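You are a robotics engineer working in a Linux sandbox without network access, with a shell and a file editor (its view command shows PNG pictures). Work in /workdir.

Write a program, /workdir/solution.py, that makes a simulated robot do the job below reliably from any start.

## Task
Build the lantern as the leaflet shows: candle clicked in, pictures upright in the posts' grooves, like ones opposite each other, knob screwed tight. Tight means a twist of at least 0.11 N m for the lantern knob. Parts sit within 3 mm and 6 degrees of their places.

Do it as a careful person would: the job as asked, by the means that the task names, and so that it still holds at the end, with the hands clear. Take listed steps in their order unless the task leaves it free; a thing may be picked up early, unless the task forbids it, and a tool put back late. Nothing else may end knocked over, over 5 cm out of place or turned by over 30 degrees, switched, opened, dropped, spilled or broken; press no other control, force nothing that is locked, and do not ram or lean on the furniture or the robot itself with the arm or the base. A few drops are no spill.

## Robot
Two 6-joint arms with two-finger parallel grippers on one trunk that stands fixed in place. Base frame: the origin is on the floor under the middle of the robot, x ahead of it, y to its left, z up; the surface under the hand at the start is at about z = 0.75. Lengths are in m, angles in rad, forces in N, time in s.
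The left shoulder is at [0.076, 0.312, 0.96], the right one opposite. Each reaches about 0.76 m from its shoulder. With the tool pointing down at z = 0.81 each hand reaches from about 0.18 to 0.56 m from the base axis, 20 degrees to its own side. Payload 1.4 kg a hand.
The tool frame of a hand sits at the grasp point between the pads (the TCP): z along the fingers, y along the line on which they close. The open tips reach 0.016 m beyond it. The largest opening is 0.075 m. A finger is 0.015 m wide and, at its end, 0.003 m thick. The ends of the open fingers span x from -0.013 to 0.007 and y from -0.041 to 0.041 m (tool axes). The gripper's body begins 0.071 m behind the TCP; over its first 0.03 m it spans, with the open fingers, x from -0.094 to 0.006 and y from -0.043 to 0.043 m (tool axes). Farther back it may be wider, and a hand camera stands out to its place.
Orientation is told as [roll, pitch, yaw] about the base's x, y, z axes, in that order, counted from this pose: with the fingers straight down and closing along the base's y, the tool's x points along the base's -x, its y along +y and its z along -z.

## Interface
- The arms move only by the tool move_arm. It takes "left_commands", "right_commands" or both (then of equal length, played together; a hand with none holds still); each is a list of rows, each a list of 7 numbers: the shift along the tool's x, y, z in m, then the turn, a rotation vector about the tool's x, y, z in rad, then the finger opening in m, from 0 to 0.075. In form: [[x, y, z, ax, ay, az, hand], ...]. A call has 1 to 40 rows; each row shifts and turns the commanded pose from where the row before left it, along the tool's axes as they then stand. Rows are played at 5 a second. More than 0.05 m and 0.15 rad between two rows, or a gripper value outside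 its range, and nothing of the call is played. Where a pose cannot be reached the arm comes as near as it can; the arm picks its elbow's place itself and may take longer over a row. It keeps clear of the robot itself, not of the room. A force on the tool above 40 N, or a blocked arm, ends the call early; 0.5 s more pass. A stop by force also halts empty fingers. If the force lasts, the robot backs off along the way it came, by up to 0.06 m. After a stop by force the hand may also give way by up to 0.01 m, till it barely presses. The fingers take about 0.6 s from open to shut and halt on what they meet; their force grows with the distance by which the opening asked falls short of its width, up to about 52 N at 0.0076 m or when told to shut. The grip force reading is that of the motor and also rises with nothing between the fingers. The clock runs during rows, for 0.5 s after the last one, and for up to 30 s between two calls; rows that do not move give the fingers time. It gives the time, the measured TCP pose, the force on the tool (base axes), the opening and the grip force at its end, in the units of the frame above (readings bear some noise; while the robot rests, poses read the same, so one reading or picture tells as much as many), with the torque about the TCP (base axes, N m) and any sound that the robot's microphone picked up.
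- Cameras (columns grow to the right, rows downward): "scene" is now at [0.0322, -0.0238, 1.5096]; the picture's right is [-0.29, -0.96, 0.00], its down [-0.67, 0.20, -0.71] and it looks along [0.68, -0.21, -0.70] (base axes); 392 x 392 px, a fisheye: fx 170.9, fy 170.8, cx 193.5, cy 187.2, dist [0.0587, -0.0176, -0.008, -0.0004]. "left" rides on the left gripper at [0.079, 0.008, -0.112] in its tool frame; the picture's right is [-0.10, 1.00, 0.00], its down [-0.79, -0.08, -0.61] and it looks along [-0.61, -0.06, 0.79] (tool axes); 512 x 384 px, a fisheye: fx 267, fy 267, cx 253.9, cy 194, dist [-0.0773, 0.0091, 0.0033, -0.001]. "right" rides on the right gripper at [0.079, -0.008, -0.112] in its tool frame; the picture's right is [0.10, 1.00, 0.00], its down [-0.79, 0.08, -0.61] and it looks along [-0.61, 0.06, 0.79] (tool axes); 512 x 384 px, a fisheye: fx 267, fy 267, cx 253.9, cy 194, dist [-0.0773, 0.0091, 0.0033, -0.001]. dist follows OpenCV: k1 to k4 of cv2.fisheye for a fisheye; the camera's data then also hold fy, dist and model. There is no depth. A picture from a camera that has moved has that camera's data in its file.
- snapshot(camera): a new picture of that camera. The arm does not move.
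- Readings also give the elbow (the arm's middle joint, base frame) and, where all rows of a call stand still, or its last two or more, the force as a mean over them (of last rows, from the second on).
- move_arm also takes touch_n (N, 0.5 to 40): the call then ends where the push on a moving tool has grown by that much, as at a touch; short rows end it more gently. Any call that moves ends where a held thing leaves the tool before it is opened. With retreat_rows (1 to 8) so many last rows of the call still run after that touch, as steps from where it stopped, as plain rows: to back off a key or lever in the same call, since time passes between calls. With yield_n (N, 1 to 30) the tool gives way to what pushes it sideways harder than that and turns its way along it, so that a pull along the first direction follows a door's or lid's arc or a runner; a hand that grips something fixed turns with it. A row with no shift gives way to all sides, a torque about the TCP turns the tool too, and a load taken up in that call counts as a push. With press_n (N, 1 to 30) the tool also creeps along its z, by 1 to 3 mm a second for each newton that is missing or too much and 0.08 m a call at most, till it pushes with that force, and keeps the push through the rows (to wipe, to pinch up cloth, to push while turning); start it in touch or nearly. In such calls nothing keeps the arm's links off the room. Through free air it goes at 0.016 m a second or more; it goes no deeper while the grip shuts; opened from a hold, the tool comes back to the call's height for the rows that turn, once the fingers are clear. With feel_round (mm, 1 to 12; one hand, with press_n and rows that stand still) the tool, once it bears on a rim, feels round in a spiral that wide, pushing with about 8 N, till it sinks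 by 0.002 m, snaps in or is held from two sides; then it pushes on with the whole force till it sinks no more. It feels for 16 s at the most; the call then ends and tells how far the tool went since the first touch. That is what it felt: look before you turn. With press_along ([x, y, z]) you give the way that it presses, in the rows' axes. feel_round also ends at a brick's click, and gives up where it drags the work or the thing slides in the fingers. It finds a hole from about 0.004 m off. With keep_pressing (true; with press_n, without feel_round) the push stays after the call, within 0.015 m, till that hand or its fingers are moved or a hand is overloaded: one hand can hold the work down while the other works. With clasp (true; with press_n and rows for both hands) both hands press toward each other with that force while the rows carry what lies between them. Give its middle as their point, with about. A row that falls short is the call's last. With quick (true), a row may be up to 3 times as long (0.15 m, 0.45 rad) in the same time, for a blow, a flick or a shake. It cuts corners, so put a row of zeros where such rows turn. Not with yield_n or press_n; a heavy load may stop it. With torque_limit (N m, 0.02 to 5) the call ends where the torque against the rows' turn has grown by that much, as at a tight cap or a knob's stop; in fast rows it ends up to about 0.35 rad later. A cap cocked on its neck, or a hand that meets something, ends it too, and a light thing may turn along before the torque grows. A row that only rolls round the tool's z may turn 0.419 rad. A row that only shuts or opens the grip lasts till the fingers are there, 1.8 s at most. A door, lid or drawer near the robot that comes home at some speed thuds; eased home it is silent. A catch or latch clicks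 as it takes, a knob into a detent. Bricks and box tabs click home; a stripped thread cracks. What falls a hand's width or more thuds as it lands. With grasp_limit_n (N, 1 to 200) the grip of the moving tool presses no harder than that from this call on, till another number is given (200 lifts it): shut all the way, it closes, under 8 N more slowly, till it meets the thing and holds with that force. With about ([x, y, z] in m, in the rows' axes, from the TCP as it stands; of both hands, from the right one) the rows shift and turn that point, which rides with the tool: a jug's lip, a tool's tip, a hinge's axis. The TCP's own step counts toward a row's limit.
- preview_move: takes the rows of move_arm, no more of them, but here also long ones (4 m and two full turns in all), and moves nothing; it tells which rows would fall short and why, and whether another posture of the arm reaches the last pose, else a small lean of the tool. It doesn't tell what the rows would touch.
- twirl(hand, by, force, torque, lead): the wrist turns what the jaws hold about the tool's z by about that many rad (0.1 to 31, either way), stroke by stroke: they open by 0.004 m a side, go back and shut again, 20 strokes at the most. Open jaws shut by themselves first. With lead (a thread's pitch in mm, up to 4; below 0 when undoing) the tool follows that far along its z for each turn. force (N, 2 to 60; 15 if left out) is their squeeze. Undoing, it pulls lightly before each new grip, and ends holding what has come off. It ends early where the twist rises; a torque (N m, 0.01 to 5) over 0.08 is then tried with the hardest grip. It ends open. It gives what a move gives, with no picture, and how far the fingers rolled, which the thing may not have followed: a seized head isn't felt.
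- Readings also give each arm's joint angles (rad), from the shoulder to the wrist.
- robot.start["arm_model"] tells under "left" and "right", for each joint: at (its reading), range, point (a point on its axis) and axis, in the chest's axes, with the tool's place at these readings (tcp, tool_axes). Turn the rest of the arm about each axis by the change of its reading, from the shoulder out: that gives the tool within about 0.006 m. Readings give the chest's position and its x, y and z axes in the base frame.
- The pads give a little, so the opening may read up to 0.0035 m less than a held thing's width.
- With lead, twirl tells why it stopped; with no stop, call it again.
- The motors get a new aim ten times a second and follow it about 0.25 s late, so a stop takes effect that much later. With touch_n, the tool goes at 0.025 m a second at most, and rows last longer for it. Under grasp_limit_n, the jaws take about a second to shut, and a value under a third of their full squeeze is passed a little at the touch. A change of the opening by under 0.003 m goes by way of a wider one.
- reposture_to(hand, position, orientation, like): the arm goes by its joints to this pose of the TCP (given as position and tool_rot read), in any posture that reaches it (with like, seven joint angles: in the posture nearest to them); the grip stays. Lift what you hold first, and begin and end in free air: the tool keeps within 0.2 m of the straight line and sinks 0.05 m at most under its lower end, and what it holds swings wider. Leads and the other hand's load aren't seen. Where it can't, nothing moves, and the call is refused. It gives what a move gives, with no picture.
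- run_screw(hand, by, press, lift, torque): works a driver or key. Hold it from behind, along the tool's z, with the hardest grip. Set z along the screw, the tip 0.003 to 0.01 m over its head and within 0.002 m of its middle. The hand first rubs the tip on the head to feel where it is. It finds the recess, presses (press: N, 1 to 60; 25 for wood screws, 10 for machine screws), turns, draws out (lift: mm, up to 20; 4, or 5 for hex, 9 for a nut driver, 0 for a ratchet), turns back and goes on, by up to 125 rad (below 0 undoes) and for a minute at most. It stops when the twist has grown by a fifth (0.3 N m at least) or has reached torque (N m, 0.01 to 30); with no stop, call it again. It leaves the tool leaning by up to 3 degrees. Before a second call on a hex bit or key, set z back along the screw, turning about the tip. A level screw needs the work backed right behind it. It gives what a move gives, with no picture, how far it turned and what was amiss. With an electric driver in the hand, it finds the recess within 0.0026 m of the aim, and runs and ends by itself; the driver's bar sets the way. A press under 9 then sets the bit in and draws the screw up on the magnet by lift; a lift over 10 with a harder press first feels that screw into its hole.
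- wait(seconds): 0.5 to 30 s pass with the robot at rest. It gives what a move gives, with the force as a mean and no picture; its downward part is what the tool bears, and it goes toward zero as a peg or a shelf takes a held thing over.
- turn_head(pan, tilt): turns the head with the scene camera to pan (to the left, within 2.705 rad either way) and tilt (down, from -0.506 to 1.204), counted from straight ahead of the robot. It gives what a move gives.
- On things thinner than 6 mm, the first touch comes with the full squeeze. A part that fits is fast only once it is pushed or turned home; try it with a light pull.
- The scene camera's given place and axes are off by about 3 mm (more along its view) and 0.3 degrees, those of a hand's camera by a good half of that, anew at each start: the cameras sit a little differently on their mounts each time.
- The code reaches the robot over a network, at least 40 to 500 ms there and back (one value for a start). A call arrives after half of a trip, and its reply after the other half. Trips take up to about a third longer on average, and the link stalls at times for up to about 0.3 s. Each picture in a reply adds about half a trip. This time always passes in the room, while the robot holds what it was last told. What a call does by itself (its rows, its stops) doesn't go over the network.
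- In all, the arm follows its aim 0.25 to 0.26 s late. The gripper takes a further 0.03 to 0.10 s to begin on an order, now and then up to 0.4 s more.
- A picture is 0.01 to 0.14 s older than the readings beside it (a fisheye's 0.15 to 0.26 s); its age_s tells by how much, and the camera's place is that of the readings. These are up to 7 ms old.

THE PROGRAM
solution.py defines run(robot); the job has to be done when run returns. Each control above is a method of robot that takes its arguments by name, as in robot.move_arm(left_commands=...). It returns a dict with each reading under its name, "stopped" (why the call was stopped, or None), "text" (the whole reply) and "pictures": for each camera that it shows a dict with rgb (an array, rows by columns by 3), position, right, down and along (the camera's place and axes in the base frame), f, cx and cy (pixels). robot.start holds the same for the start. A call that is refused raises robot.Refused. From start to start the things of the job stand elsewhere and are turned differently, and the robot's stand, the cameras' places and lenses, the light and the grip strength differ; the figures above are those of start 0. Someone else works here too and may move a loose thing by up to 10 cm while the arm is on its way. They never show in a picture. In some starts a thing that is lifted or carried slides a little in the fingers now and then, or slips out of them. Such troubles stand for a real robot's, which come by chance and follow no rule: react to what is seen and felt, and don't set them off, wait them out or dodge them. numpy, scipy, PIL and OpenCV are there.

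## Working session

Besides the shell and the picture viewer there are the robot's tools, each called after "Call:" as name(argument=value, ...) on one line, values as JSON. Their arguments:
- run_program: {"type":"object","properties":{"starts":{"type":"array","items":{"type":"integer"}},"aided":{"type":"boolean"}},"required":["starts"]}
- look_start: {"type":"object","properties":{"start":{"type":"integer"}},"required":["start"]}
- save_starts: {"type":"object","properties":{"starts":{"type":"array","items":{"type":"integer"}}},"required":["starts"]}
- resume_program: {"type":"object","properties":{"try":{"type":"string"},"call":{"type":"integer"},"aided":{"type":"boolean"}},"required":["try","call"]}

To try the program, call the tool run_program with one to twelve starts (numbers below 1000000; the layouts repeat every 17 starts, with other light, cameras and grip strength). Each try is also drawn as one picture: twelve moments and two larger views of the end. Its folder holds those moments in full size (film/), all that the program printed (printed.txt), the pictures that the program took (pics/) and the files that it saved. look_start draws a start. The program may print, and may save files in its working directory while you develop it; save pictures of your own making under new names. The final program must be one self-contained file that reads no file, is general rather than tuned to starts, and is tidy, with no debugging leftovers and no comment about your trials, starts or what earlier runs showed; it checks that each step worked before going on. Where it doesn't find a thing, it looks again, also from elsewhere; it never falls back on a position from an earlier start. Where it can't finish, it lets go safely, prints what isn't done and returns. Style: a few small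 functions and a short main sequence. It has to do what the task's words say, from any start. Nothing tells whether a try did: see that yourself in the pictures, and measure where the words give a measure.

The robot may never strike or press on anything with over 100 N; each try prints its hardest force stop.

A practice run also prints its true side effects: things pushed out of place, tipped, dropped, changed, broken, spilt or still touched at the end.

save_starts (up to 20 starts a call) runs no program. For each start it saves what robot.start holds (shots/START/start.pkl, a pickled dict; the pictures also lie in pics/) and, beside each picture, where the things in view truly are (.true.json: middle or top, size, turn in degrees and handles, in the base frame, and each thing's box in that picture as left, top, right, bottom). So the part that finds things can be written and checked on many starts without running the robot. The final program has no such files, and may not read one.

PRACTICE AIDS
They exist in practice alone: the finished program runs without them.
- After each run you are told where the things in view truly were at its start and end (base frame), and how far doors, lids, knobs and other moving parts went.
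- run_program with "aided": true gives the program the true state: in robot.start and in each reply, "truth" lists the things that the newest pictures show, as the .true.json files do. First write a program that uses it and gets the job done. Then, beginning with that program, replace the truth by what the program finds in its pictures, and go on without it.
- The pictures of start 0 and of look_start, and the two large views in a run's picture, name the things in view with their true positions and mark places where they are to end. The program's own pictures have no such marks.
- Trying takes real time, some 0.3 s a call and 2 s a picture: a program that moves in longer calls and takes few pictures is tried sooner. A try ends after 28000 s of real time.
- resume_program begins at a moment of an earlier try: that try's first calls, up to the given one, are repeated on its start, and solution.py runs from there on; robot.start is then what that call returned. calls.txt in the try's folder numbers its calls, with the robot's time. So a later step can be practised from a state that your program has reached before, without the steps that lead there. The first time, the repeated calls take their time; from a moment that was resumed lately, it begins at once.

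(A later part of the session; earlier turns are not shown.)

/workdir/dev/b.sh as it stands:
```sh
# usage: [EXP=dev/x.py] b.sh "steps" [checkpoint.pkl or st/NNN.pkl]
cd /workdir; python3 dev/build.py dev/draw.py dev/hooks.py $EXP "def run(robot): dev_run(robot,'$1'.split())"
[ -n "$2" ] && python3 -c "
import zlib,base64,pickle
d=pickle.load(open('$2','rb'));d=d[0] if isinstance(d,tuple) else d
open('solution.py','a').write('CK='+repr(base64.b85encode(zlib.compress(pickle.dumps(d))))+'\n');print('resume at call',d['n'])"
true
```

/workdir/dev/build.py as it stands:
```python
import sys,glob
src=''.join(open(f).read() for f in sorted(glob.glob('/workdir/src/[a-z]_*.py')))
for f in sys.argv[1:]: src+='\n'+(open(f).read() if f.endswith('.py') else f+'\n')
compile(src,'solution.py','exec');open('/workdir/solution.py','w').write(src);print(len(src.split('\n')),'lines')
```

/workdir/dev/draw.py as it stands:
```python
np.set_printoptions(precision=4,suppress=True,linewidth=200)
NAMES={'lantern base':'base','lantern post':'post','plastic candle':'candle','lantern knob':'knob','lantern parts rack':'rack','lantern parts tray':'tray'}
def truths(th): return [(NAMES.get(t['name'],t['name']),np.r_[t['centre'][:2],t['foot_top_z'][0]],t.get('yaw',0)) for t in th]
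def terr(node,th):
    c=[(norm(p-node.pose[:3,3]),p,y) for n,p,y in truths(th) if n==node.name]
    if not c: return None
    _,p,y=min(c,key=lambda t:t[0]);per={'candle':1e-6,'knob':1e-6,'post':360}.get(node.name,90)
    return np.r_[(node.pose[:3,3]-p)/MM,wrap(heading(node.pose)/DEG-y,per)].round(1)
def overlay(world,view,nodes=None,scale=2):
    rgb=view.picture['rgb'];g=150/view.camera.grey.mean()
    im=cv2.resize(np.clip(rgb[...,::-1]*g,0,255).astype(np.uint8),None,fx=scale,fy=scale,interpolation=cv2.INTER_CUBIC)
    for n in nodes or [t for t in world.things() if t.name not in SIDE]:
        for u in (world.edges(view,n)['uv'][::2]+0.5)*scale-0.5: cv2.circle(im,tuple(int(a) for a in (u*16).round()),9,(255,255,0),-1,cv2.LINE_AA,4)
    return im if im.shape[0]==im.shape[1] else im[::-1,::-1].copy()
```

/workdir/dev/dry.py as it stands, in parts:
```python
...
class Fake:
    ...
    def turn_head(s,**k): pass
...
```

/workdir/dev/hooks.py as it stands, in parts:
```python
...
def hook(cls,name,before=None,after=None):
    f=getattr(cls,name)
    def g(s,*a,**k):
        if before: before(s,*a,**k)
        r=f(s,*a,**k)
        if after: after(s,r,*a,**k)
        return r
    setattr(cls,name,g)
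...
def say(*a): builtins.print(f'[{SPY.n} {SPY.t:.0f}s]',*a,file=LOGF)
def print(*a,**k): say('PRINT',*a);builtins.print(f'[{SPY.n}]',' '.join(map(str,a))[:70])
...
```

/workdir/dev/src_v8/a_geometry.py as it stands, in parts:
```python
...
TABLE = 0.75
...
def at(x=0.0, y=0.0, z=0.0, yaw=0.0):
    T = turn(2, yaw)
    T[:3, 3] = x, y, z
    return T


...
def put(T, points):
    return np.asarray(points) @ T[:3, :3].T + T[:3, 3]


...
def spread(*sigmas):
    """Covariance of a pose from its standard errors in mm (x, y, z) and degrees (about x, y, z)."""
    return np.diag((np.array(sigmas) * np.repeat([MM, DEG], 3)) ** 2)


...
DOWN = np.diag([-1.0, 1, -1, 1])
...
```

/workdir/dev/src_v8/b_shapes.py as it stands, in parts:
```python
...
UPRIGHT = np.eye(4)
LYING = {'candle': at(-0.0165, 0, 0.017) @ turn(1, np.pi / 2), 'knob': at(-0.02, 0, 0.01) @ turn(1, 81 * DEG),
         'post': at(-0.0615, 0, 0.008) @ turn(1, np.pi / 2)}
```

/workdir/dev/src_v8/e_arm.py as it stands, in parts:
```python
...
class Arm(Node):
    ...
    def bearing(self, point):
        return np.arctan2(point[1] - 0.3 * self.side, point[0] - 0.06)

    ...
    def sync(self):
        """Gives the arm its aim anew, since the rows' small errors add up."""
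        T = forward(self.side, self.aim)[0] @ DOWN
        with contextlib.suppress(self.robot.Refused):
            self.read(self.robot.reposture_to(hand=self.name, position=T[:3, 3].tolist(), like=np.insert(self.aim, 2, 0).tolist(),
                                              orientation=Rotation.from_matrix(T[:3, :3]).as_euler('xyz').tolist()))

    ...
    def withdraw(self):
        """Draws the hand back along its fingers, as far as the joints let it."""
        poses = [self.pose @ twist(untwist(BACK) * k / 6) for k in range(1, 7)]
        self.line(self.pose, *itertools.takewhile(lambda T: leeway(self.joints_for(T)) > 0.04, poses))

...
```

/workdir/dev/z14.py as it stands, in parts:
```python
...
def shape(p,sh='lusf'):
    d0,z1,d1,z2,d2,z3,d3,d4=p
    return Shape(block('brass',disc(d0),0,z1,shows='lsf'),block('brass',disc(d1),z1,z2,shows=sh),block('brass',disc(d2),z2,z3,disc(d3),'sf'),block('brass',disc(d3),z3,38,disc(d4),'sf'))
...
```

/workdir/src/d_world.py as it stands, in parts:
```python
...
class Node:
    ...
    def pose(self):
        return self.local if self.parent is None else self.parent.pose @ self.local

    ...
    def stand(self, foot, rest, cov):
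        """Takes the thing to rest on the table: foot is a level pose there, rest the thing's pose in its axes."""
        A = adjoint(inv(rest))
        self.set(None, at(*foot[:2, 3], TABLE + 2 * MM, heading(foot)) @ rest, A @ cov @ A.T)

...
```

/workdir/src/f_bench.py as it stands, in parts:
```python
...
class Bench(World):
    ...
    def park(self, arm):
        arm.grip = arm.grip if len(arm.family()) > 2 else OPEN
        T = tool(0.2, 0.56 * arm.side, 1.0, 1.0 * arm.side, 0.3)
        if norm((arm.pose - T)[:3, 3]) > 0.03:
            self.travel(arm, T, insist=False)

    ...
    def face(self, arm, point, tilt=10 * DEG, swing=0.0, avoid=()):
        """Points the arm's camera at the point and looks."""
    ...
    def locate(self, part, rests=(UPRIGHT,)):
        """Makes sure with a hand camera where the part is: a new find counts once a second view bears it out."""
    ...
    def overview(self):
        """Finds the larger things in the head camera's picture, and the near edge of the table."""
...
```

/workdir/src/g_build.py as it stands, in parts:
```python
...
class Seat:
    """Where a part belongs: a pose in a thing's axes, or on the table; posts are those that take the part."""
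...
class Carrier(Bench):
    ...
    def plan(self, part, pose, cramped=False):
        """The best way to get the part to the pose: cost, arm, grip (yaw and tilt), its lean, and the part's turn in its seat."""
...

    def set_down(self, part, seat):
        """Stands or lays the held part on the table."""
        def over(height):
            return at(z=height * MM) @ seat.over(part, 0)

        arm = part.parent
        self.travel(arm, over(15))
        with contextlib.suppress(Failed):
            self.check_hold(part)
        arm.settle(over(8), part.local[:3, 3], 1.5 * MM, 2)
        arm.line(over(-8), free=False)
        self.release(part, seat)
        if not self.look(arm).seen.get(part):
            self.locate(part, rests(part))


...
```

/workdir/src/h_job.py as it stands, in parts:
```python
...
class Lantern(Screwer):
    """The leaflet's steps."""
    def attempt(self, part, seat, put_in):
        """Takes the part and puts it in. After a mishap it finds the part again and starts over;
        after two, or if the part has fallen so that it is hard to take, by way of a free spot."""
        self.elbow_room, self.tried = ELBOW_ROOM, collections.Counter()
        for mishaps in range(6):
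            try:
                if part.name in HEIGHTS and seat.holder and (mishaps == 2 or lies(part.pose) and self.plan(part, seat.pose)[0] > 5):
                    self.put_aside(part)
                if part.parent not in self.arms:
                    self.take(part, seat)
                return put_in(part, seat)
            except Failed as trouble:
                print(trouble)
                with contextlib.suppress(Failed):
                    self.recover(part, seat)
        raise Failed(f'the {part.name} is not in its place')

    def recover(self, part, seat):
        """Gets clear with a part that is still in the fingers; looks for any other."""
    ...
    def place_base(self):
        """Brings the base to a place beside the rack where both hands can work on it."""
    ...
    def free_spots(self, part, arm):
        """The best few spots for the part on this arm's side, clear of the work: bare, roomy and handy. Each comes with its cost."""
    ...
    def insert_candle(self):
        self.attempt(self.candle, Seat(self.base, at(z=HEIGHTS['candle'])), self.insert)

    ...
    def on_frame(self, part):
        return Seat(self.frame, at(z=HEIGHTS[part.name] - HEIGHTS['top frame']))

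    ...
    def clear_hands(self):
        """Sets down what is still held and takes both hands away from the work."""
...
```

```bash
cd /workdir; cat > dev/xp12.py <<'E'
def trs(n): return [(t['centre'],t['yaw'],t['tilt']) for t in SPY.truth if n in t['name']]
hook(Carrier,'set_down',after=lambda s,r,p,seat:say('SET DOWN',p.name,'aim',seat.pose[:3,3].round(3).tolist(),seat.pose[:3,2].round(2),'is',put(p.pose,p.shape.middle).round(3).tolist(),p.pose[:3,2].round(2),trs(p.name)))
hook(Bench,'locate',after=lambda s,r,p,*a:say('located',p.name,put(p.pose,p.shape.middle).round(3).tolist(),p.pose[:3,2].round(2),trs(p.name)))
hook(Lantern,'put_aside',before=lambda s,p:say('ASIDE',p.name))
def exp(s):
    for arm in s.arms: arm.sync();s.park(arm)
    s.robot.turn_head(pan=-0.15,tilt=1.0);s.overview();s.locate(s.base);s.face(s.arms[int(s.base.pose[1,3]>=0)],s.base.pose[:3,3]);s.locate(s.rack)
    for p in (s.frame,s.large,s.small,s.knob,s.candle):
        if not p.sighted: s.locate(p)
    s.place_base();rng=np.random.default_rng(int(abs(s.rack.pose[0,3])*1e6))
    for p in (s.candle,s.knob):
      try:
        say('SETUP',p.name)
        opts=[(c+s.plan(p,U)[0],U,arm) for arm in s.arms for c,T in s.free_spots(p,arm)[:2] for U in [at(*T[:3,3],arm.bearing(T[:3,3])+np.pi/2)@LYING[p.name]]]
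        c,U,arm=min(opts,key=lambda o:o[0])
        s.attempt(p,Seat(None,U),s.set_down)
        xy=put(p.pose,p.shape.middle)[:2]
        s.attempt(p,Seat(None,at(*xy,TABLE,arm.bearing(xy)+rng.choice([0,np.pi])+rng.uniform(-0.5,0.5))@LYING[p.name]),s.set_down)
        p.stand(at(*(xy+rng.normal(0,0.02,2))),UPRIGHT,spread(6,6,2,0.1,0.1,4));p.sighted=False
        say('TEST',p.name)
        seat=s.on_frame(p) if p is s.knob else Seat(s.base,at(z=0.022))
        with contextlib.suppress(Failed): s.recover(p,seat)
        if p is s.candle: s.insert_candle()
        else: s.attempt(p,seat,s.start_thread).withdraw()
        print('OK',p.name)
      except Failed as e: print('FAILED',p.name,e);s.clear_hands()
    s.clear_hands()
Lantern.exp=exp
E
EXP=dev/xp12.py sh dev/b.sh exp
```

```text
1831 lines
```

Call:
run_program(starts=[110,96,97,98,103,104,105,107], aided=true)

```text
start 110: the program ran to its end; ended at 586 s after 253 calls; force stops 0; side effects: none; picture: runs/036_start110/film.png
truly, at the start (base frame, m): lantern base middle [0.445, -0.001, 0.765], turned -85.0 degrees; lantern post middle [0.435, 0.144, 0.819], turned -93.0 degrees; lantern post middle [0.487, 0.142, 0.819], turned 87.0 degrees; lantern post middle [0.539, 0.139, 0.819], turned -3.0 degrees; lantern post middle [0.59, 0.137, 0.819], turned 177.0 degrees; blossom panel middle [0.439, 0.269, 0.806], turned -93.0 degrees; fish panel middle [0.491, 0.267, 0.806], turned -93.0 degrees; blossom panel middle [0.595, 0.262, 0.806], turned -93.0 degrees; fish panel middle [0.543, 0.264, 0.806], turned -93.0 degrees; top frame middle [0.441, -0.185, 0.798], turned -92.0 degrees; large roof middle [0.602, -0.197, 0.772], turned -92.0 degrees; small roof middle [0.598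, -0.347, 0.769], turned -92.0 degrees; plastic candle middle [0.597, 0.05, 0.776], turned 145.0 degrees; lantern knob middle [0.477, -0.37, 0.773], turned -148.0 degrees; red plug middle [0.43, -0.518, 0.756], turned 90.0 degrees; yellow plug middle [0.472, -0.533, 0.756], turned 90.0 degrees
truly, at the end (base frame, m): lantern base middle [0.411, 0.018, 0.765], turned -80.0 degrees; lantern post middle [0.435, 0.144, 0.819], turned -93.0 degrees; lantern post middle [0.487, 0.142, 0.819], turned 87.0 degrees; lantern post middle [0.539, 0.139, 0.819], turned -3.0 degrees; lantern post middle [0.59, 0.137, 0.819], turned 177.0 degrees; blossom panel middle [0.439, 0.269, 0.806], turned -93.0 degrees; fish panel middle [0.491, 0.267, 0.806], turned -93.0 degrees; blossom panel middle [0.595, 0.262, 0.806], turned -93.0 degrees; fish panel middle [0.543, 0.264, 0.806], turned -93.0 degrees; top frame middle [0.439, -0.184, 0.798], turned -86.0 degrees; large roof middle [0.602, -0.197, 0.772], turned -92.0 degrees; small roof middle [0.598, -0.347, 0.769], turned -92.0 degrees; plastic candle middle [0.411, 0.018, 0.798], turned 98.0 degrees; lantern knob middle [0.439, -0.184, 0.856], turned 178.0 degrees; red plug middle [0.43, -0.518, 0.756], turned 90.0 degrees; yellow plug middle [0.472, -0.533, 0.756], turned 90.0 degrees
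[144] OK candle
[250] OK knob
[253] end, real 1285 cpu 243

start 96: the program ran to its end; ended at 615 s after 245 calls; force stops 0; side effects: none; picture: runs/036_start96/film.png
truly, at the start (base frame, m): lantern base middle [0.548, 0.008, 0.765], turned -70.0 degrees; lantern post middle [0.404, 0.146, 0.819], turned -91.0 degrees; lantern post middle [0.456, 0.145, 0.819], turned 89.0 degrees; lantern post middle [0.508, 0.144, 0.819], turned -1.0 degrees; lantern post middle [0.56, 0.143, 0.819], turned 179.0 degrees; blossom panel middle [0.405, 0.271, 0.806], turned -91.0 degrees; fish panel middle [0.457, 0.27, 0.806], turned -91.0 degrees; blossom panel middle [0.561, 0.268, 0.806], turned -91.0 degrees; fish panel middle [0.509, 0.269, 0.806], turned -91.0 degrees; top frame middle [0.39, -0.207, 0.798], turned -82.0 degrees; large roof middle [0.55, -0.193, 0.772], turned -82.0 degrees; small roof middle [0.531, -0.344, 0.769], turned -153.0 degrees; plastic candle middle [0.37, 0.244, 0.782], turned -76.0 degrees; lantern knob middle [0.38, -0.405, 0.773], turned -28.0 degrees; lantern parts rack middle [0.506, 0.229, 0.76], turned -91.0 degrees; lantern parts tray middle [0.485, -0.263, 0.755], turned -82.0 degrees
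truly, at the end (base frame, m): lantern base middle [0.362, 0.008, 0.765], turned -90.0 degrees; lantern post middle [0.404, 0.146, 0.819], turned -91.0 degrees; lantern post middle [0.456, 0.145, 0.819], turned 89.0 degrees; lantern post middle [0.508, 0.144, 0.819], turned -1.0 degrees; lantern post middle [0.56, 0.143, 0.819], turned 179.0 degrees; blossom panel middle [0.405, 0.271, 0.806], turned -91.0 degrees; fish panel middle [0.457, 0.27, 0.806], turned -91.0 degrees; blossom panel middle [0.561, 0.268, 0.806], turned -91.0 degrees; fish panel middle [0.509, 0.269, 0.806], turned -91.0 degrees; top frame middle [0.39, -0.207, 0.798], turned -82.0 degrees; large roof middle [0.55, -0.193, 0.772], turned -82.0 degrees; small roof middle [0.531, -0.344, 0.769], turned -153.0 degrees; plastic candle middle [0.362, 0.008, 0.798], turned -155.0 degrees; lantern knob middle [0.365, -0.19, 0.774], turned -58.0 degrees; red plug middle [0.38, -0.518, 0.756], turned 90.0 degrees; yellow plug middle [0.422, -0.533, 0.756], turned 90.0 degrees
[151] OK candle
[243] OK knob
[245] end, real 1188 cpu 169

start 97: the program ran to its end; ended at 1681 s after 779 calls; force stops 0; side effects: none; picture: runs/036_start97/film.png
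truly, at the start (base frame, m): lantern base middle [0.388, -0.1, 0.765], turned -65.0 degrees; lantern post middle [0.346, 0.044, 0.819], turned -89.0 degrees; lantern post middle [0.398, 0.045, 0.819], turned 91.0 degrees; lantern post middle [0.45, 0.045, 0.819], turned 1.0 degrees; lantern post middle [0.502, 0.046, 0.819], turned -179.0 degrees; blossom panel middle [0.343, 0.169, 0.806], turned -89.0 degrees; fish panel middle [0.395, 0.17, 0.806], turned -89.0 degrees; blossom panel middle [0.499, 0.171, 0.806], turned -89.0 degrees; fish panel middle [0.447, 0.17, 0.806], turned -89.0 degrees; top frame middle [0.367, -0.296, 0.798], turned -95.0 degrees; large roof middle [0.526, -0.319, 0.772], turned -95.0 degrees; small roof middle [0.48, -0.454, 0.769], turned -12.0 degrees; plastic candle middle [0.517, -0.053, 0.776], turned -60.0 degrees; lantern knob middle [0.564, -0.506, 0.773], turned -46.0 degrees; lantern parts tray middle [0.447, -0.372, 0.755], turned -95.0 degrees; lantern parts rack middle [0.445, 0.13, 0.76], turned -89.0 degrees
truly, at the end (base frame, m): lantern base middle [0.309, -0.065, 0.765], turned -10.0 degrees; lantern post middle [0.346, 0.044, 0.819], turned -89.0 degrees; lantern post middle [0.398, 0.045, 0.819], turned 91.0 degrees; lantern post middle [0.45, 0.045, 0.819], turned 1.0 degrees; lantern post middle [0.502, 0.046, 0.819], turned -179.0 degrees; blossom panel middle [0.343, 0.169, 0.806], turned -89.0 degrees; fish panel middle [0.395, 0.17, 0.806], turned -89.0 degrees; blossom panel middle [0.499, 0.171, 0.806], turned -89.0 degrees; fish panel middle [0.447, 0.17, 0.806], turned -89.0 degrees; top frame middle [0.367, -0.295, 0.798], turned -95.0 degrees; large roof middle [0.527, -0.318, 0.772], turned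 -95.0 degrees; small roof middle [0.48, -0.454, 0.769], turned -12.0 degrees; plastic candle middle [0.309, -0.065, 0.798], turned -100.0 degrees; lantern knob middle [0.339, -0.466, 0.768], turned -28.0 degrees; red plug middle [0.33, -0.618, 0.756], turned 90.0 degrees; yellow plug middle [0.372, -0.633, 0.756], turned 90.0 degrees
truly, parts that move: slide switch slides from 0 (shut) to 14 (open) mm: 0 at the start, 0 to 0 on the way, 0 at the end
[148] the fingers missed the candle
[199] the candle is not where it was
[279] the fingers missed the candle
[330] the candle is not where it was
[378] the candle is not where it was
[426] the candle is not where it was
[476] no grip takes the candle to its place
[479] no grip takes the candle to its place
[482] the candle is not in its place
[551] OK candle
[635] the right arm was stopped: out of reach
[757] the right arm was stopped: out of reach
[759] there is no room for the knob
[759] the hand cannot turn the knob
[759] the hand cannot turn the knob
[759] the hand cannot turn the knob
[759] FAILED knob the knob is not in its place
[779] end, real 3199 cpu 548

start 98: the program ran to its end; ended at 1080 s after 495 calls; force stops 0; side effects: none; picture: runs/036_start98/film.png
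truly, at the start (base frame, m): lantern base middle [0.403, -0.046, 0.765], turned 116.0 degrees; lantern post middle [0.354, 0.087, 0.819], turned -88.0 degrees; lantern post middle [0.406, 0.089, 0.819], turned 92.0 degrees; lantern post middle [0.458, 0.09, 0.819], turned 2.0 degrees; lantern post middle [0.51, 0.092, 0.819], turned -178.0 degrees; blossom panel middle [0.349, 0.212, 0.806], turned -88.0 degrees; fish panel middle [0.401, 0.214, 0.806], turned -88.0 degrees; blossom panel middle [0.505, 0.217, 0.806], turned -88.0 degrees; fish panel middle [0.453, 0.215, 0.806], turned -88.0 degrees; top frame middle [0.343, -0.274, 0.798], turned -83.0 degrees; large roof middle [0.504, -0.262, 0.772], turned -83.0 degrees; small roof middle [0.522, -0.411, 0.769], turned -83.0 degrees; plastic candle middle [0.559, -0.018, 0.776], turned -64.0 degrees; lantern knob middle [0.367, -0.17, 0.769], turned 18.0 degrees; lantern parts tray middle [0.438, -0.331, 0.755], turned -83.0 degrees; lantern parts rack middle [0.452, 0.175, 0.76], turned -88.0 degrees
truly, at the end (base frame, m): lantern base middle [0.314, -0.016, 0.765], turned 80.0 degrees; lantern post middle [0.354, 0.087, 0.819], turned -88.0 degrees; lantern post middle [0.406, 0.089, 0.819], turned 92.0 degrees; lantern post middle [0.458, 0.09, 0.819], turned 2.0 degrees; lantern post middle [0.51, 0.092, 0.819], turned -178.0 degrees; blossom panel middle [0.349, 0.212, 0.806], turned -88.0 degrees; fish panel middle [0.401, 0.214, 0.806], turned -88.0 degrees; blossom panel middle [0.505, 0.217, 0.806], turned -88.0 degrees; fish panel middle [0.453, 0.215, 0.806], turned -88.0 degrees; top frame middle [0.34, -0.27, 0.798], turned -78.0 degrees; large roof middle [0.504, -0.262, 0.772], turned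 -83.0 degrees; small roof middle [0.522, -0.411, 0.769], turned -83.0 degrees; plastic candle middle [0.314, -0.016, 0.798], turned -124.0 degrees; lantern knob middle [0.34, -0.27, 0.857], turned -36.0 degrees; red plug middle [0.33, -0.568, 0.756], turned 90.0 degrees; yellow plug middle [0.372, -0.583, 0.756], turned 90.0 degrees
truly, parts that move: slide switch slides from 0 (shut) to 14 (open) mm: 0 at the start, 0 to 0 on the way, 0 at the end
[158] the candle is not where it was
[171] the candle is not where it was
[219] no grip takes the candle to its place
[222] no grip takes the candle to its place
[225] no grip takes the candle to its place
[228] no grip takes the candle to its place
[231] the candle is not in its place
[308] OK candle
[398] the left arm was stopped: out of reach
[492] OK knob
[495] end, real 2372 cpu 434

start 103: the program ran to its end; ended at 767 s after 395 calls; force stops 0; side effects: none; picture: runs/036_start103/film.png
truly, at the start (base frame, m): lantern base middle [0.355, -0.03, 0.765], turned 79.0 degrees; lantern post middle [0.308, 0.147, 0.819], turned -91.0 degrees; lantern post middle [0.36, 0.147, 0.819], turned 89.0 degrees; lantern post middle [0.412, 0.146, 0.819], turned -1.0 degrees; lantern post middle [0.464, 0.145, 0.819], turned 179.0 degrees; blossom panel middle [0.308, 0.272, 0.806], turned -91.0 degrees; fish panel middle [0.36, 0.272, 0.806], turned -91.0 degrees; blossom panel middle [0.464, 0.27, 0.806], turned -91.0 degrees; fish panel middle [0.412, 0.271, 0.806], turned -91.0 degrees; top frame middle [0.318, -0.254, 0.798], turned -167.0 degrees; large roof middle [0.474, -0.22, 0.772], turned -90.0 degrees; small roof middle [0.474, -0.37, 0.769], turned -90.0 degrees; plastic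 candle middle [0.232, 0.179, 0.776], turned -180.0 degrees; lantern knob middle [0.262, -0.362, 0.773], turned -116.0 degrees; lantern parts tray middle [0.4, -0.28, 0.755], turned -90.0 degrees; lantern parts rack middle [0.409, 0.231, 0.76], turned -91.0 degrees
truly, at the end (base frame, m): lantern base middle [0.303, 0.038, 0.765], turned 89.0 degrees; lantern post middle [0.308, 0.147, 0.819], turned -91.0 degrees; lantern post middle [0.36, 0.147, 0.819], turned 89.0 degrees; lantern post middle [0.412, 0.146, 0.819], turned -1.0 degrees; lantern post middle [0.464, 0.145, 0.819], turned 179.0 degrees; blossom panel middle [0.308, 0.272, 0.806], turned -91.0 degrees; fish panel middle [0.36, 0.272, 0.806], turned -91.0 degrees; blossom panel middle [0.464, 0.27, 0.806], turned -91.0 degrees; fish panel middle [0.412, 0.271, 0.806], turned -91.0 degrees; top frame middle [0.327, -0.253, 0.798], turned -169.0 degrees; large roof middle [0.474, -0.221, 0.772], turned -90.0 degrees; small roof middle [0.475, -0.371, 0.769], turned -90.0 degrees; plastic candle middle [0.232, 0.179, 0.776], turned -180.0 degrees; lantern knob middle [0.327, -0.253, 0.857], turned 163.0 degrees; red plug middle [0.28, -0.518, 0.756], turned 90.0 degrees; yellow plug middle [0.322, -0.533, 0.756], turned 90.0 degrees
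truly, parts that move: slide switch slides from 0 (shut) to 14 (open) mm: 0 at the start, 0 to 0 on the way, 0 at the end
[105] no grip takes the candle to its place
[111] no grip takes the candle to its place
[114] no grip takes the candle to its place
[117] no grip takes the candle to its place
[120] no grip takes the candle to its place
[123] no grip takes the candle to its place
[126] FAILED candle the candle is not in its place
[188] the right arm was stopped: out of reach
[284] the left arm finds no clear way
[392] OK knob
[395] end, real 1643 cpu 135

start 104: the program ran to its end; ended at 776 s after 295 calls; force stops 0; side effects: none; picture: runs/036_start104/film.png
truly, at the start (base frame, m): lantern base middle [0.346, -0.16, 0.765], turned 27.0 degrees; lantern post middle [0.34, 0.003, 0.819], turned -93.0 degrees; lantern post middle [0.392, 0.0, 0.819], turned 87.0 degrees; lantern post middle [0.444, -0.003, 0.819], turned -3.0 degrees; lantern post middle [0.496, -0.006, 0.819], turned 177.0 degrees; blossom panel middle [0.346, 0.128, 0.806], turned -93.0 degrees; fish panel middle [0.398, 0.125, 0.806], turned -93.0 degrees; blossom panel middle [0.502, 0.119, 0.806], turned -93.0 degrees; fish panel middle [0.45, 0.122, 0.806], turned -93.0 degrees; top frame middle [0.369, -0.399, 0.798], turned -80.0 degrees; large roof middle [0.524, -0.37, 0.772], turned -90.0 degrees; small roof middle [0.524, -0.52, 0.769], turned -90.0 degrees; plastic candle middle [0.515, -0.116, 0.776], turned 95.0 degrees; lantern knob middle [0.268, -0.343, 0.769], turned -109.0 degrees; lantern parts tray middle [0.45, -0.43, 0.755], turned -90.0 degrees; lantern parts rack middle [0.445, 0.082, 0.76], turned -93.0 degrees
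truly, at the end (base frame, m): lantern base middle [0.314, -0.112, 0.765], turned 79.0 degrees; lantern post middle [0.34, 0.003, 0.819], turned -93.0 degrees; lantern post middle [0.392, 0.0, 0.819], turned 87.0 degrees; lantern post middle [0.444, -0.003, 0.819], turned -3.0 degrees; blossom panel middle [0.346, 0.128, 0.806], turned -93.0 degrees; fish panel middle [0.398, 0.125, 0.806], turned -93.0 degrees; blossom panel middle [0.502, 0.119, 0.806], turned -93.0 degrees; fish panel middle [0.45, 0.122, 0.806], turned -93.0 degrees; top frame middle [0.36, -0.393, 0.798], turned -80.0 degrees; large roof middle [0.515, -0.364, 0.772], turned -90.0 degrees; small roof middle [0.516, -0.514, 0.769], turned -90.0 degrees; plastic candle middle [0.314, -0.112, 0.798], turned 54.0 degrees; lantern knob middle [0.407, 0.458, 0.764], turned 101.0 degrees; red plug middle [0.33, -0.668, 0.756], turned 90.0 degrees; yellow plug middle [0.372, -0.683, 0.756], turned 90.0 degrees; blue plug middle [0.414, -0.653, 0.756], turned 90.0 degrees
truly, parts that move: slide switch slides from 0 (shut) to 14 (open) mm: 0 at the start, 0 to 0 on the way, 0 at the end
[205] OK candle
[256] no grip takes the knob to its place
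[259] no grip takes the knob to its place
[281] no grip takes the knob to its place
[284] no grip takes the knob to its place
[287] no grip takes the knob to its place
[290] no grip takes the knob to its place
[293] FAILED knob the knob is not in its place
[295] end, real 1438 cpu 234

start 105: the program ran to its end; ended at 723 s after 300 calls; force stops 0; side effects: none; picture: runs/036_start105/film.png
truly, at the start (base frame, m): lantern base middle [0.404, -0.109, 0.765], turned 64.0 degrees; lantern post middle [0.383, 0.041, 0.819], turned -92.0 degrees; lantern post middle [0.436, 0.039, 0.819], turned 88.0 degrees; lantern post middle [0.487, 0.038, 0.819], turned -2.0 degrees; lantern post middle [0.539, 0.036, 0.819], turned 178.0 degrees; blossom panel middle [0.386, 0.166, 0.806], turned -92.0 degrees; fish panel middle [0.438, 0.164, 0.806], turned -92.0 degrees; blossom panel middle [0.542, 0.161, 0.806], turned -92.0 degrees; fish panel middle [0.49, 0.162, 0.806], turned -92.0 degrees; top frame middle [0.399, -0.306, 0.798], turned -89.0 degrees; large roof middle [0.56, -0.31, 0.772], turned -89.0 degrees; small roof middle [0.564, -0.46, 0.769], turned -89.0 degrees; plastic candle middle [0.493, 0.253, 0.779], turned 76.0 degrees; lantern knob middle [0.38, -0.51, 0.773], turned 59.0 degrees; lantern parts tray middle [0.488, -0.372, 0.755], turned -89.0 degrees; lantern parts rack middle [0.486, 0.123, 0.76], turned -92.0 degrees
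truly, at the end (base frame, m): lantern base middle [0.358, -0.073, 0.765], turned 80.0 degrees; lantern post middle [0.383, 0.041, 0.819], turned -92.0 degrees; lantern post middle [0.436, 0.039, 0.819], turned 88.0 degrees; lantern post middle [0.487, 0.037, 0.819], turned -2.0 degrees; lantern post middle [0.539, 0.036, 0.819], turned 178.0 degrees; blossom panel middle [0.386, 0.166, 0.806], turned -92.0 degrees; fish panel middle [0.438, 0.164, 0.806], turned -92.0 degrees; blossom panel middle [0.542, 0.161, 0.806], turned -92.0 degrees; fish panel middle [0.49, 0.162, 0.806], turned -92.0 degrees; top frame middle [0.402, -0.309, 0.798], turned -89.0 degrees; large roof middle [0.561, -0.31, 0.772], turned -89.0 degrees; small roof middle [0.564, -0.46, 0.769], turned -89.0 degrees; plastic candle middle [0.358, -0.073, 0.798], turned 40.0 degrees; lantern knob middle [0.408, -0.238, 0.771], turned 32.0 degrees; red plug middle [0.38, -0.618, 0.756], turned 90.0 degrees; yellow plug middle [0.422, -0.633, 0.756], turned 90.0 degrees
truly, parts that move: slide switch slides from 0 (shut) to 14 (open) mm: 0 at the start, 0 to 0 on the way, 0 at the end
[169] OK candle
[261] the left arm was stopped: out of reach
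[263] the left arm was stopped: out of reach
[298] OK knob
[300] end, real 1405 cpu 154

start 107: the program ran to its end; ended at 1192 s after 491 calls; force stops 0; side effects: none; picture: runs/036_start107/film.png
truly, at the start (base frame, m): lantern base middle [0.343, -0.16, 0.765], turned 33.0 degrees; lantern post middle [0.284, -0.005, 0.819], turned -93.0 degrees; lantern post middle [0.336, -0.008, 0.819], turned 87.0 degrees; lantern post middle [0.388, -0.011, 0.819], turned -3.0 degrees; lantern post middle [0.44, -0.014, 0.819], turned 177.0 degrees; blossom panel middle [0.289, 0.119, 0.806], turned -93.0 degrees; fish panel middle [0.341, 0.117, 0.806], turned -93.0 degrees; blossom panel middle [0.444, 0.111, 0.806], turned -93.0 degrees; fish panel middle [0.392, 0.114, 0.806], turned -93.0 degrees; top frame middle [0.293, -0.36, 0.798], turned -90.0 degrees; large roof middle [0.454, -0.367, 0.772], turned -90.0 degrees; small roof middle [0.455, -0.517, 0.769], turned -90.0 degrees; plastic candle middle [0.489, -0.004, 0.782], turned -130.0 degrees; lantern knob middle [0.581, -0.496, 0.769], turned -134.0 degrees; lantern parts tray middle [0.381, -0.428, 0.755], turned -90.0 degrees; lantern parts rack middle [0.388, 0.074, 0.76], turned -93.0 degrees
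truly, at the end (base frame, m): lantern base middle [0.279, -0.138, 0.765], turned 69.0 degrees; lantern post middle [0.284, -0.005, 0.819], turned -93.0 degrees; lantern post middle [0.336, -0.008, 0.819], turned 87.0 degrees; lantern post middle [0.388, -0.011, 0.819], turned -3.0 degrees; lantern post middle [0.44, -0.014, 0.819], turned 177.0 degrees; blossom panel middle [0.289, 0.119, 0.806], turned -93.0 degrees; fish panel middle [0.341, 0.117, 0.806], turned -93.0 degrees; blossom panel middle [0.444, 0.111, 0.806], turned -93.0 degrees; fish panel middle [0.392, 0.114, 0.806], turned -93.0 degrees; top frame middle [0.329, -0.35, 0.802], turned -26.0 degrees; large roof middle [0.457, -0.367, 0.772], turned -89.0 degrees; small roof middle [0.456, -0.517, 0.769], turned -90.0 degrees; plastic candle middle [0.279, -0.138, 0.798], turned -98.0 degrees; lantern knob middle [0.327, -0.354, 0.86], turned 153.0 degrees; red plug middle [0.28, -0.668, 0.756], turned 90.0 degrees; yellow plug middle [0.322, -0.683, 0.756], turned 90.0 degrees
truly, parts that move: slide switch slides from 0 (shut) to 14 (open) mm: 0 at the start, 0 to 0 on the way, 0 at the end
[202] OK candle
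[489] OK knob
[491] end, real 2472 cpu 273
```

```bash
cd /workdir; cp dev/solution_v8.py solution.py; for s in 97 104; do echo "=== $s"; grep -v "look \|pressed\|watch\|aligned\|SOUND\|^\[[0-9 s]*\] locate \|STOP" runs/036_start$s/log.txt | sed -n '/SETUP/,$p' | cut -c1-175 | sed 's/the candle/c/;s/PRINT//' | uniq -f2 | head -95; done
```

```text
=== 97
[43 104s] SETUP candle
[43 104s] TAKE candle [0.524, -0.048, 0.75]
[58 169s] took candle left 0.0322 tilt 45
[69 196s] SET DOWN candle aim [0.361, 0.558, 0.767] [-0.68  0.73  0.  ] is [0.342, 0.581, 0.769] [-0.68  0.73 -0.  ] [([0.346, 0.573, 0.767], 42.0, 91)]
[69 196s] TAKE candle [0.361, 0.561, 0.769]
[78 208s] took candle left 0.0315 tilt 1
[88 226s] SET DOWN candle aim [0.328, 0.572, 0.767] [0.85 0.53 0.  ] is [0.352, 0.589, 0.769] [0.85 0.52 0.  ] [([0.352, 0.582, 0.766], -59.0, 91)]
[88 226s] TEST candle
[91 230s] spot candle None [0.326, 0.593, 0.752] [0. 0. 1.]
[100 254s] spot candle True [0.571, -0.556, 0.769] [-0.41  0.91  0.  ]
[103 262s] spot candle True [0.542, -0.51, 0.752] [0. 0. 1.]
[106 271s] spot candle True [0.511, -0.5, 0.769] [ 1.   -0.05  0.  ]
[109 279s] spot candle None [0.511, -0.5, 0.769] [ 1.   -0.05  0.  ]
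[132 346s] spot candle True [0.538, -0.51, 0.752] [0. 0. 1.]
[135 355s] located candle [0.551, -0.512, 0.78] [ 0.12 -0.05  0.99] [([0.352, 0.582, 0.766], -59.0, 91)]
[135 355s] TAKE candle [0.547, -0.511, 0.753]
[148 375s]  the fingers missed c
[151 378s] spot candle None [0.549, -0.511, 0.752] [ 0.11 -0.04  0.99]
[160 403s] spot candle True [0.569, -0.555, 0.769] [-0.38  0.93  0.  ]
[163 412s] spot candle True [0.511, -0.507, 0.769] [ 0.99 -0.15  0.  ]
[166 420s] spot candle None [0.511, -0.507, 0.769] [ 0.99 -0.15  0.  ]
[192 490s] spot candle True [0.539, -0.51, 0.752] [0. 0. 1.]
[195 498s] located candle [0.554, -0.512, 0.779] [ 0.09 -0.05  0.99] [([0.352, 0.582, 0.766], -59.0, 91)]
[195 498s] TAKE candle [0.551, -0.511, 0.752]
[199 502s]  c is not where it was
[202 507s] spot candle None [0.551, -0.511, 0.752] [ 0.09 -0.05  0.99]
[237 598s] spot candle True [0.535, -0.51, 0.752] [0. 0. 1.]
[240 606s] spot candle True [0.551, -0.511, 0.752] [0. 0. 1.]
[243 613s] spot candle None [0.551, -0.511, 0.752] [0. 0. 1.]
[266 677s] located candle [0.542, -0.514, 0.778] [-0.07 -0.17  0.98] [([0.352, 0.582, 0.766], -59.0, 91)]
[266 677s] ASIDE candle
[266 677s] TAKE candle [0.544, -0.509, 0.751]
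[279 718s]  the fingers missed c
[282 721s] spot candle None [0.545, -0.509, 0.75] [-0.07 -0.18  0.98]
[314 803s] spot candle True [0.521, -0.509, 0.769] [0.9  0.44 0.  ]
[317 810s] spot candle True [0.509, -0.509, 0.769] [ 1.   -0.09  0.  ]
[320 817s] spot candle None [0.509, -0.509, 0.769] [ 1.   -0.09  0.  ]
[323 823s] spot candle True [0.538, -0.51, 0.752] [0. 0. 1.]
[326 830s] located candle [0.553, -0.513, 0.78] [ 0.1  -0.04  0.99] [([0.352, 0.582, 0.766], -59.0, 91)]
[326 830s] TAKE candle [0.551, -0.511, 0.752]
[330 834s]  c is not where it was
[333 838s] spot candle None [0.55, -0.512, 0.752] [ 0.1  -0.04  0.99]
[362 914s] spot candle None [0.55, -0.511, 0.752] [ 0.1  -0.04  0.99]
[365 920s] spot candle True [0.52, -0.507, 0.769] [0.9  0.43 0.  ]
[368 927s] spot candle None [0.52, -0.507, 0.769] [0.9  0.43 0.  ]
[371 933s] spot candle True [0.536, -0.511, 0.752] [0. 0. 1.]
[374 940s] located candle [0.552, -0.513, 0.781] [ 0.02 -0.04  1.  ] [([0.352, 0.582, 0.766], -59.0, 91)]
[374 940s] TAKE candle [0.551, -0.512, 0.753]
[378 944s]  c is not where it was
[381 950s] spot candle None [0.551, -0.512, 0.753] [ 0.02 -0.04  1.  ]
[413 1031s] spot candle True [0.519, -0.509, 0.769] [0.9  0.44 0.  ]
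[416 1037s] spot candle None [0.519, -0.509, 0.769] [0.9  0.44 0.  ]
[419 1044s] spot candle True [0.535, -0.511, 0.752] [0. 0. 1.]
[422 1051s] located candle [0.551, -0.514, 0.78] [ 0.04 -0.06  1.  ] [([0.352, 0.582, 0.766], -59.0, 91)]
[422 1051s] TAKE candle [0.549, -0.512, 0.753]
[426 1056s]  c is not where it was
[429 1060s] spot candle None [0.549, -0.512, 0.753] [ 0.04 -0.06  1.  ]
[461 1142s] spot candle True [0.518, -0.51, 0.769] [0.88 0.47 0.  ]
[464 1148s] spot candle None [0.518, -0.51, 0.769] [0.88 0.47 0.  ]
[467 1154s] spot candle True [0.416, -0.646, 0.769] [-0.98  0.18  0.  ]
[470 1160s] spot candle None [0.416, -0.646, 0.769] [-0.98  0.18  0.  ]
[473 1168s] spot candle True [0.334, 0.575, 0.769] [0.85 0.52 0.  ]
[476 1174s] located candle [0.356, 0.59, 0.767] [0.85 0.52 0.01] [([0.352, 0.582, 0.766], -59.0, 91)]
[476 1174s] TAKE candle [0.333, 0.575, 0.767]
[476 1174s]  no grip takes c to its place
[479 1180s] located candle [0.355, 0.591, 0.767] [0.85 0.52 0.01] [([0.352, 0.582, 0.766], -59.0, 91)]
[479 1180s] TAKE candle [0.331, 0.577, 0.767]
[479 1180s]  no grip takes c to its place
[482 1184s] located candle [0.355, 0.591, 0.767] [0.85 0.52 0.01] [([0.352, 0.582, 0.766], -59.0, 91)]
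[482 1184s]  c is not in its place
[485 1186s] located candle [0.355, 0.591, 0.767] [0.85 0.53 0.01] [([0.352, 0.582, 0.766], -59.0, 91)]
[485 1186s] ASIDE candle
[485 1186s] TAKE candle [0.332, 0.576, 0.766]
[494 1226s] took candle left 0.032 tilt 2
[497 1232s] SLID candle [-0.42 -0.05  0.54 -0.03  3.25  0.16]
[504 1242s] SET DOWN candle aim [0.339, 0.582, 0.767] [ 0.68 -0.73  0.  ] is [0.355, 0.562, 0.768] [ 0.68 -0.73  0.  ] [([0.353, 0.555, 0.766], -138.0, 91)]
[504 1242s] TAKE candle [0.336, 0.582, 0.768]
[516 1260s] took candle left 0.0321 tilt 40
[542 1308s]   START candle 0 True [-0.41  1.1   2.54  0.16 -0.   -0.04] 
[546 1313s]   HOME True [ 0.53 -0.08  0.36 -0.31 -0.54  0.23]
[551 1317s] INSERTED candle [ 0.23 -0.22  0.09  0.13 -0.52 -0.27]
[551 1317s]  OK candle
[551 1317s] SETUP knob
[551 1317s] TAKE knob [0.569, -0.505, 0.754]
[564 1347s] took knob right 0.0262 tilt 49
[574 1367s] SET DOWN knob aim [0.366, -0.468, 0.76] [0.43 0.89 0.16] is [0.375, -0.449, 0.767] [0.43 0.89 0.16] [([0.372, -0.451, 0.768], -29.0, 93)]
[574 1367s] TAKE knob [0.367, -0.466, 0.764]
[585 1388s] took knob right 0.0264 tilt 9
[595 1405s] SET DOWN knob aim [0.394, -0.455, 0.76] [-0.94  0.31  0.16] is [0.377, -0.44, 0.767] [-0.95  0.25  0.16] [([0.374, -0.441, 0.768], -89.0, 93)]
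[595 1405s] TEST knob
[598 1409s] located knob [0.373, -0.439, 0.77] [ 0. -0.  1.] [([0.374, -0.441, 0.768], -89.0, 93)]
[598 1409s] TAKE knob [0.373, -0.439, 0.751]
[609 1423s] took knob right 0.0263 tilt 20
[616 1443s] SLID knob [ 4.38  0.13 -8.48 -0.16 -0.57  0.04]
[620 1446s] SLID knob [-3.76  0.08  7.62 -0.16 -2.16  0.04]
=== 104
[48 119s] SETUP candle
[48 119s] TAKE candle [0.514, -0.111, 0.751]
[59 175s] took candle left 0.0317 tilt 45
[70 203s] SET DOWN candle aim [0.383, 0.459, 0.767] [-0.48  0.88  0.  ] is [0.369, 0.485, 0.767] [-0.49  0.87 -0.  ] [([0.378, 0.473, 0.767], -151.0, 91)]
[70 203s] TAKE candle [0.382, 0.461, 0.767]
[82 230s] took candle left 0.032 tilt 1
[91 248s] SET DOWN candle aim [0.384, 0.491, 0.767] [-0.93 -0.38  0.  ] is [0.358, 0.483, 0.769] [-0.93 -0.37 -0.  ] [([0.366, 0.474, 0.766], -69.0, 91)]
[91 248s] TEST candle
[94 252s] spot candle None [0.383, 0.5, 0.752] [0. 0. 1.]
[129 360s] spot candle True [0.417, -0.682, 0.769] [-1.    0.09  0.  ]
[132 369s] spot candle None [0.417, -0.682, 0.769] [-1.    0.09  0.  ]
[138 387s] spot candle True [0.385, 0.493, 0.769] [-0.92 -0.39  0.  ]
[141 396s] located candle [0.358, 0.482, 0.768] [-0.93 -0.38 -0.05] [([0.366, 0.474, 0.766], -69.0, 91)]
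[141 396s] ASIDE candle
[141 396s] TAKE candle [0.383, 0.493, 0.769]
[152 443s] took candle left 0.0323 tilt 3
[162 463s] SET DOWN candle aim [0.408, 0.485, 0.767] [-0.5   0.86  0.  ] is [0.395, 0.51, 0.768] [-0.5   0.86 -0.  ] [([0.401, 0.5, 0.767], -150.0, 91)]
[162 463s] TAKE candle [0.409, 0.486, 0.768]
[176 495s] took candle left 0.0317 tilt 40
[184 519s] SLID candle [-0.76 -0.04 -0.89 -0.1  -3.76  0.1 ]
[197 544s]   START candle 0 True [-1.05  1.13  4.32  0.02  0.11  0.23] 
[200 550s]   HOME True [ 0.67  1.6   0.03 -0.21 -0.11  0.27]
[205 555s] INSERTED candle [ 0.15 -0.1   0.11  0.18 -0.19  0.35]
[205 555s]  OK candle
[205 555s] SETUP knob
[205 555s] TAKE knob [0.267, -0.34, 0.751]
[220 600s] took knob left 0.0265 tilt 49
[232 637s] SET DOWN knob aim [0.409, 0.455, 0.76] [-0.45  0.88  0.16] is [0.398, 0.475, 0.765] [-0.5   0.85  0.16] [([0.407, 0.469, 0.764], 22.0, 93)]
[232 637s] TAKE knob [0.407, 0.459, 0.762]
[244 658s] took knob left 0.0267 tilt 9
[247 669s] SLID knob [ 0.03 -0.05  0.24  0.07  4.98  0.59]
[253 679s] SET DOWN knob aim [0.378, 0.473, 0.76] [0.98 0.14 0.16] is [0.4, 0.477, 0.765] [0.98 0.13 0.16] [([0.408, 0.47, 0.764], -93.0, 93)]
[253 679s] TEST knob
[256 684s] located knob [0.4, 0.476, 0.768] [-0. -0.  1.] [([0.408, 0.47, 0.764], -93.0, 93)]
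[256 684s] TAKE knob [0.4, 0.476, 0.749]
[256 684s]  no grip takes the knob to its place
[259 692s] located knob [0.4, 0.476, 0.767] [ 0. -0.  1.] [([0.408, 0.47, 0.764], -93.0, 93)]
[259 692s] TAKE knob [0.4, 0.476, 0.748]
[259 692s]  no grip takes the knob to its place
[262 699s] located knob [0.4, 0.476, 0.767] [ 0. -0.  1.] [([0.408, 0.47, 0.764], -93.0, 93)]
[262 699s] ASIDE knob
[262 699s] TAKE knob [0.4, 0.476, 0.748]
[271 726s] took knob left 0.0279 tilt 20
[281 742s] SET DOWN knob aim [0.4, 0.473, 0.75] [0. 0. 1.] is [0.398, 0.465, 0.769] [-0. -0.  1.] [([0.407, 0.458, 0.764], 101.0, 93)]
[281 742s] TAKE knob [0.398, 0.465, 0.75]
[281 742s]  no grip takes the knob to its place
[284 750s] located knob [0.398, 0.464, 0.769] [-0. -0.  1.] [([0.407, 0.458, 0.764], 101.0, 93)]
[284 750s] TAKE knob [0.398, 0.464, 0.75]
[284 750s]  no grip takes the knob to its place
[287 756s] located knob [0.398, 0.464, 0.768] [-0. -0.  1.] [([0.407, 0.458, 0.764], 101.0, 93)]
[287 756s] TAKE knob [0.398, 0.464, 0.749]
[287 756s]  no grip takes the knob to its place
[290 763s] located knob [0.398, 0.464, 0.768] [-0. -0.  1.] [([0.407, 0.458, 0.764], 101.0, 93)]
[290 763s] TAKE knob [0.398, 0.464, 0.749]
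[290 763s]  no grip takes the knob to its place
[293 770s] located knob [0.398, 0.464, 0.768] [-0. -0.  1.] [([0.407, 0.458, 0.764], 101.0, 93)]
[293 770s]  FAILED knob the knob is not in its place
[295 776s]  end, real 1438 cpu 234
```

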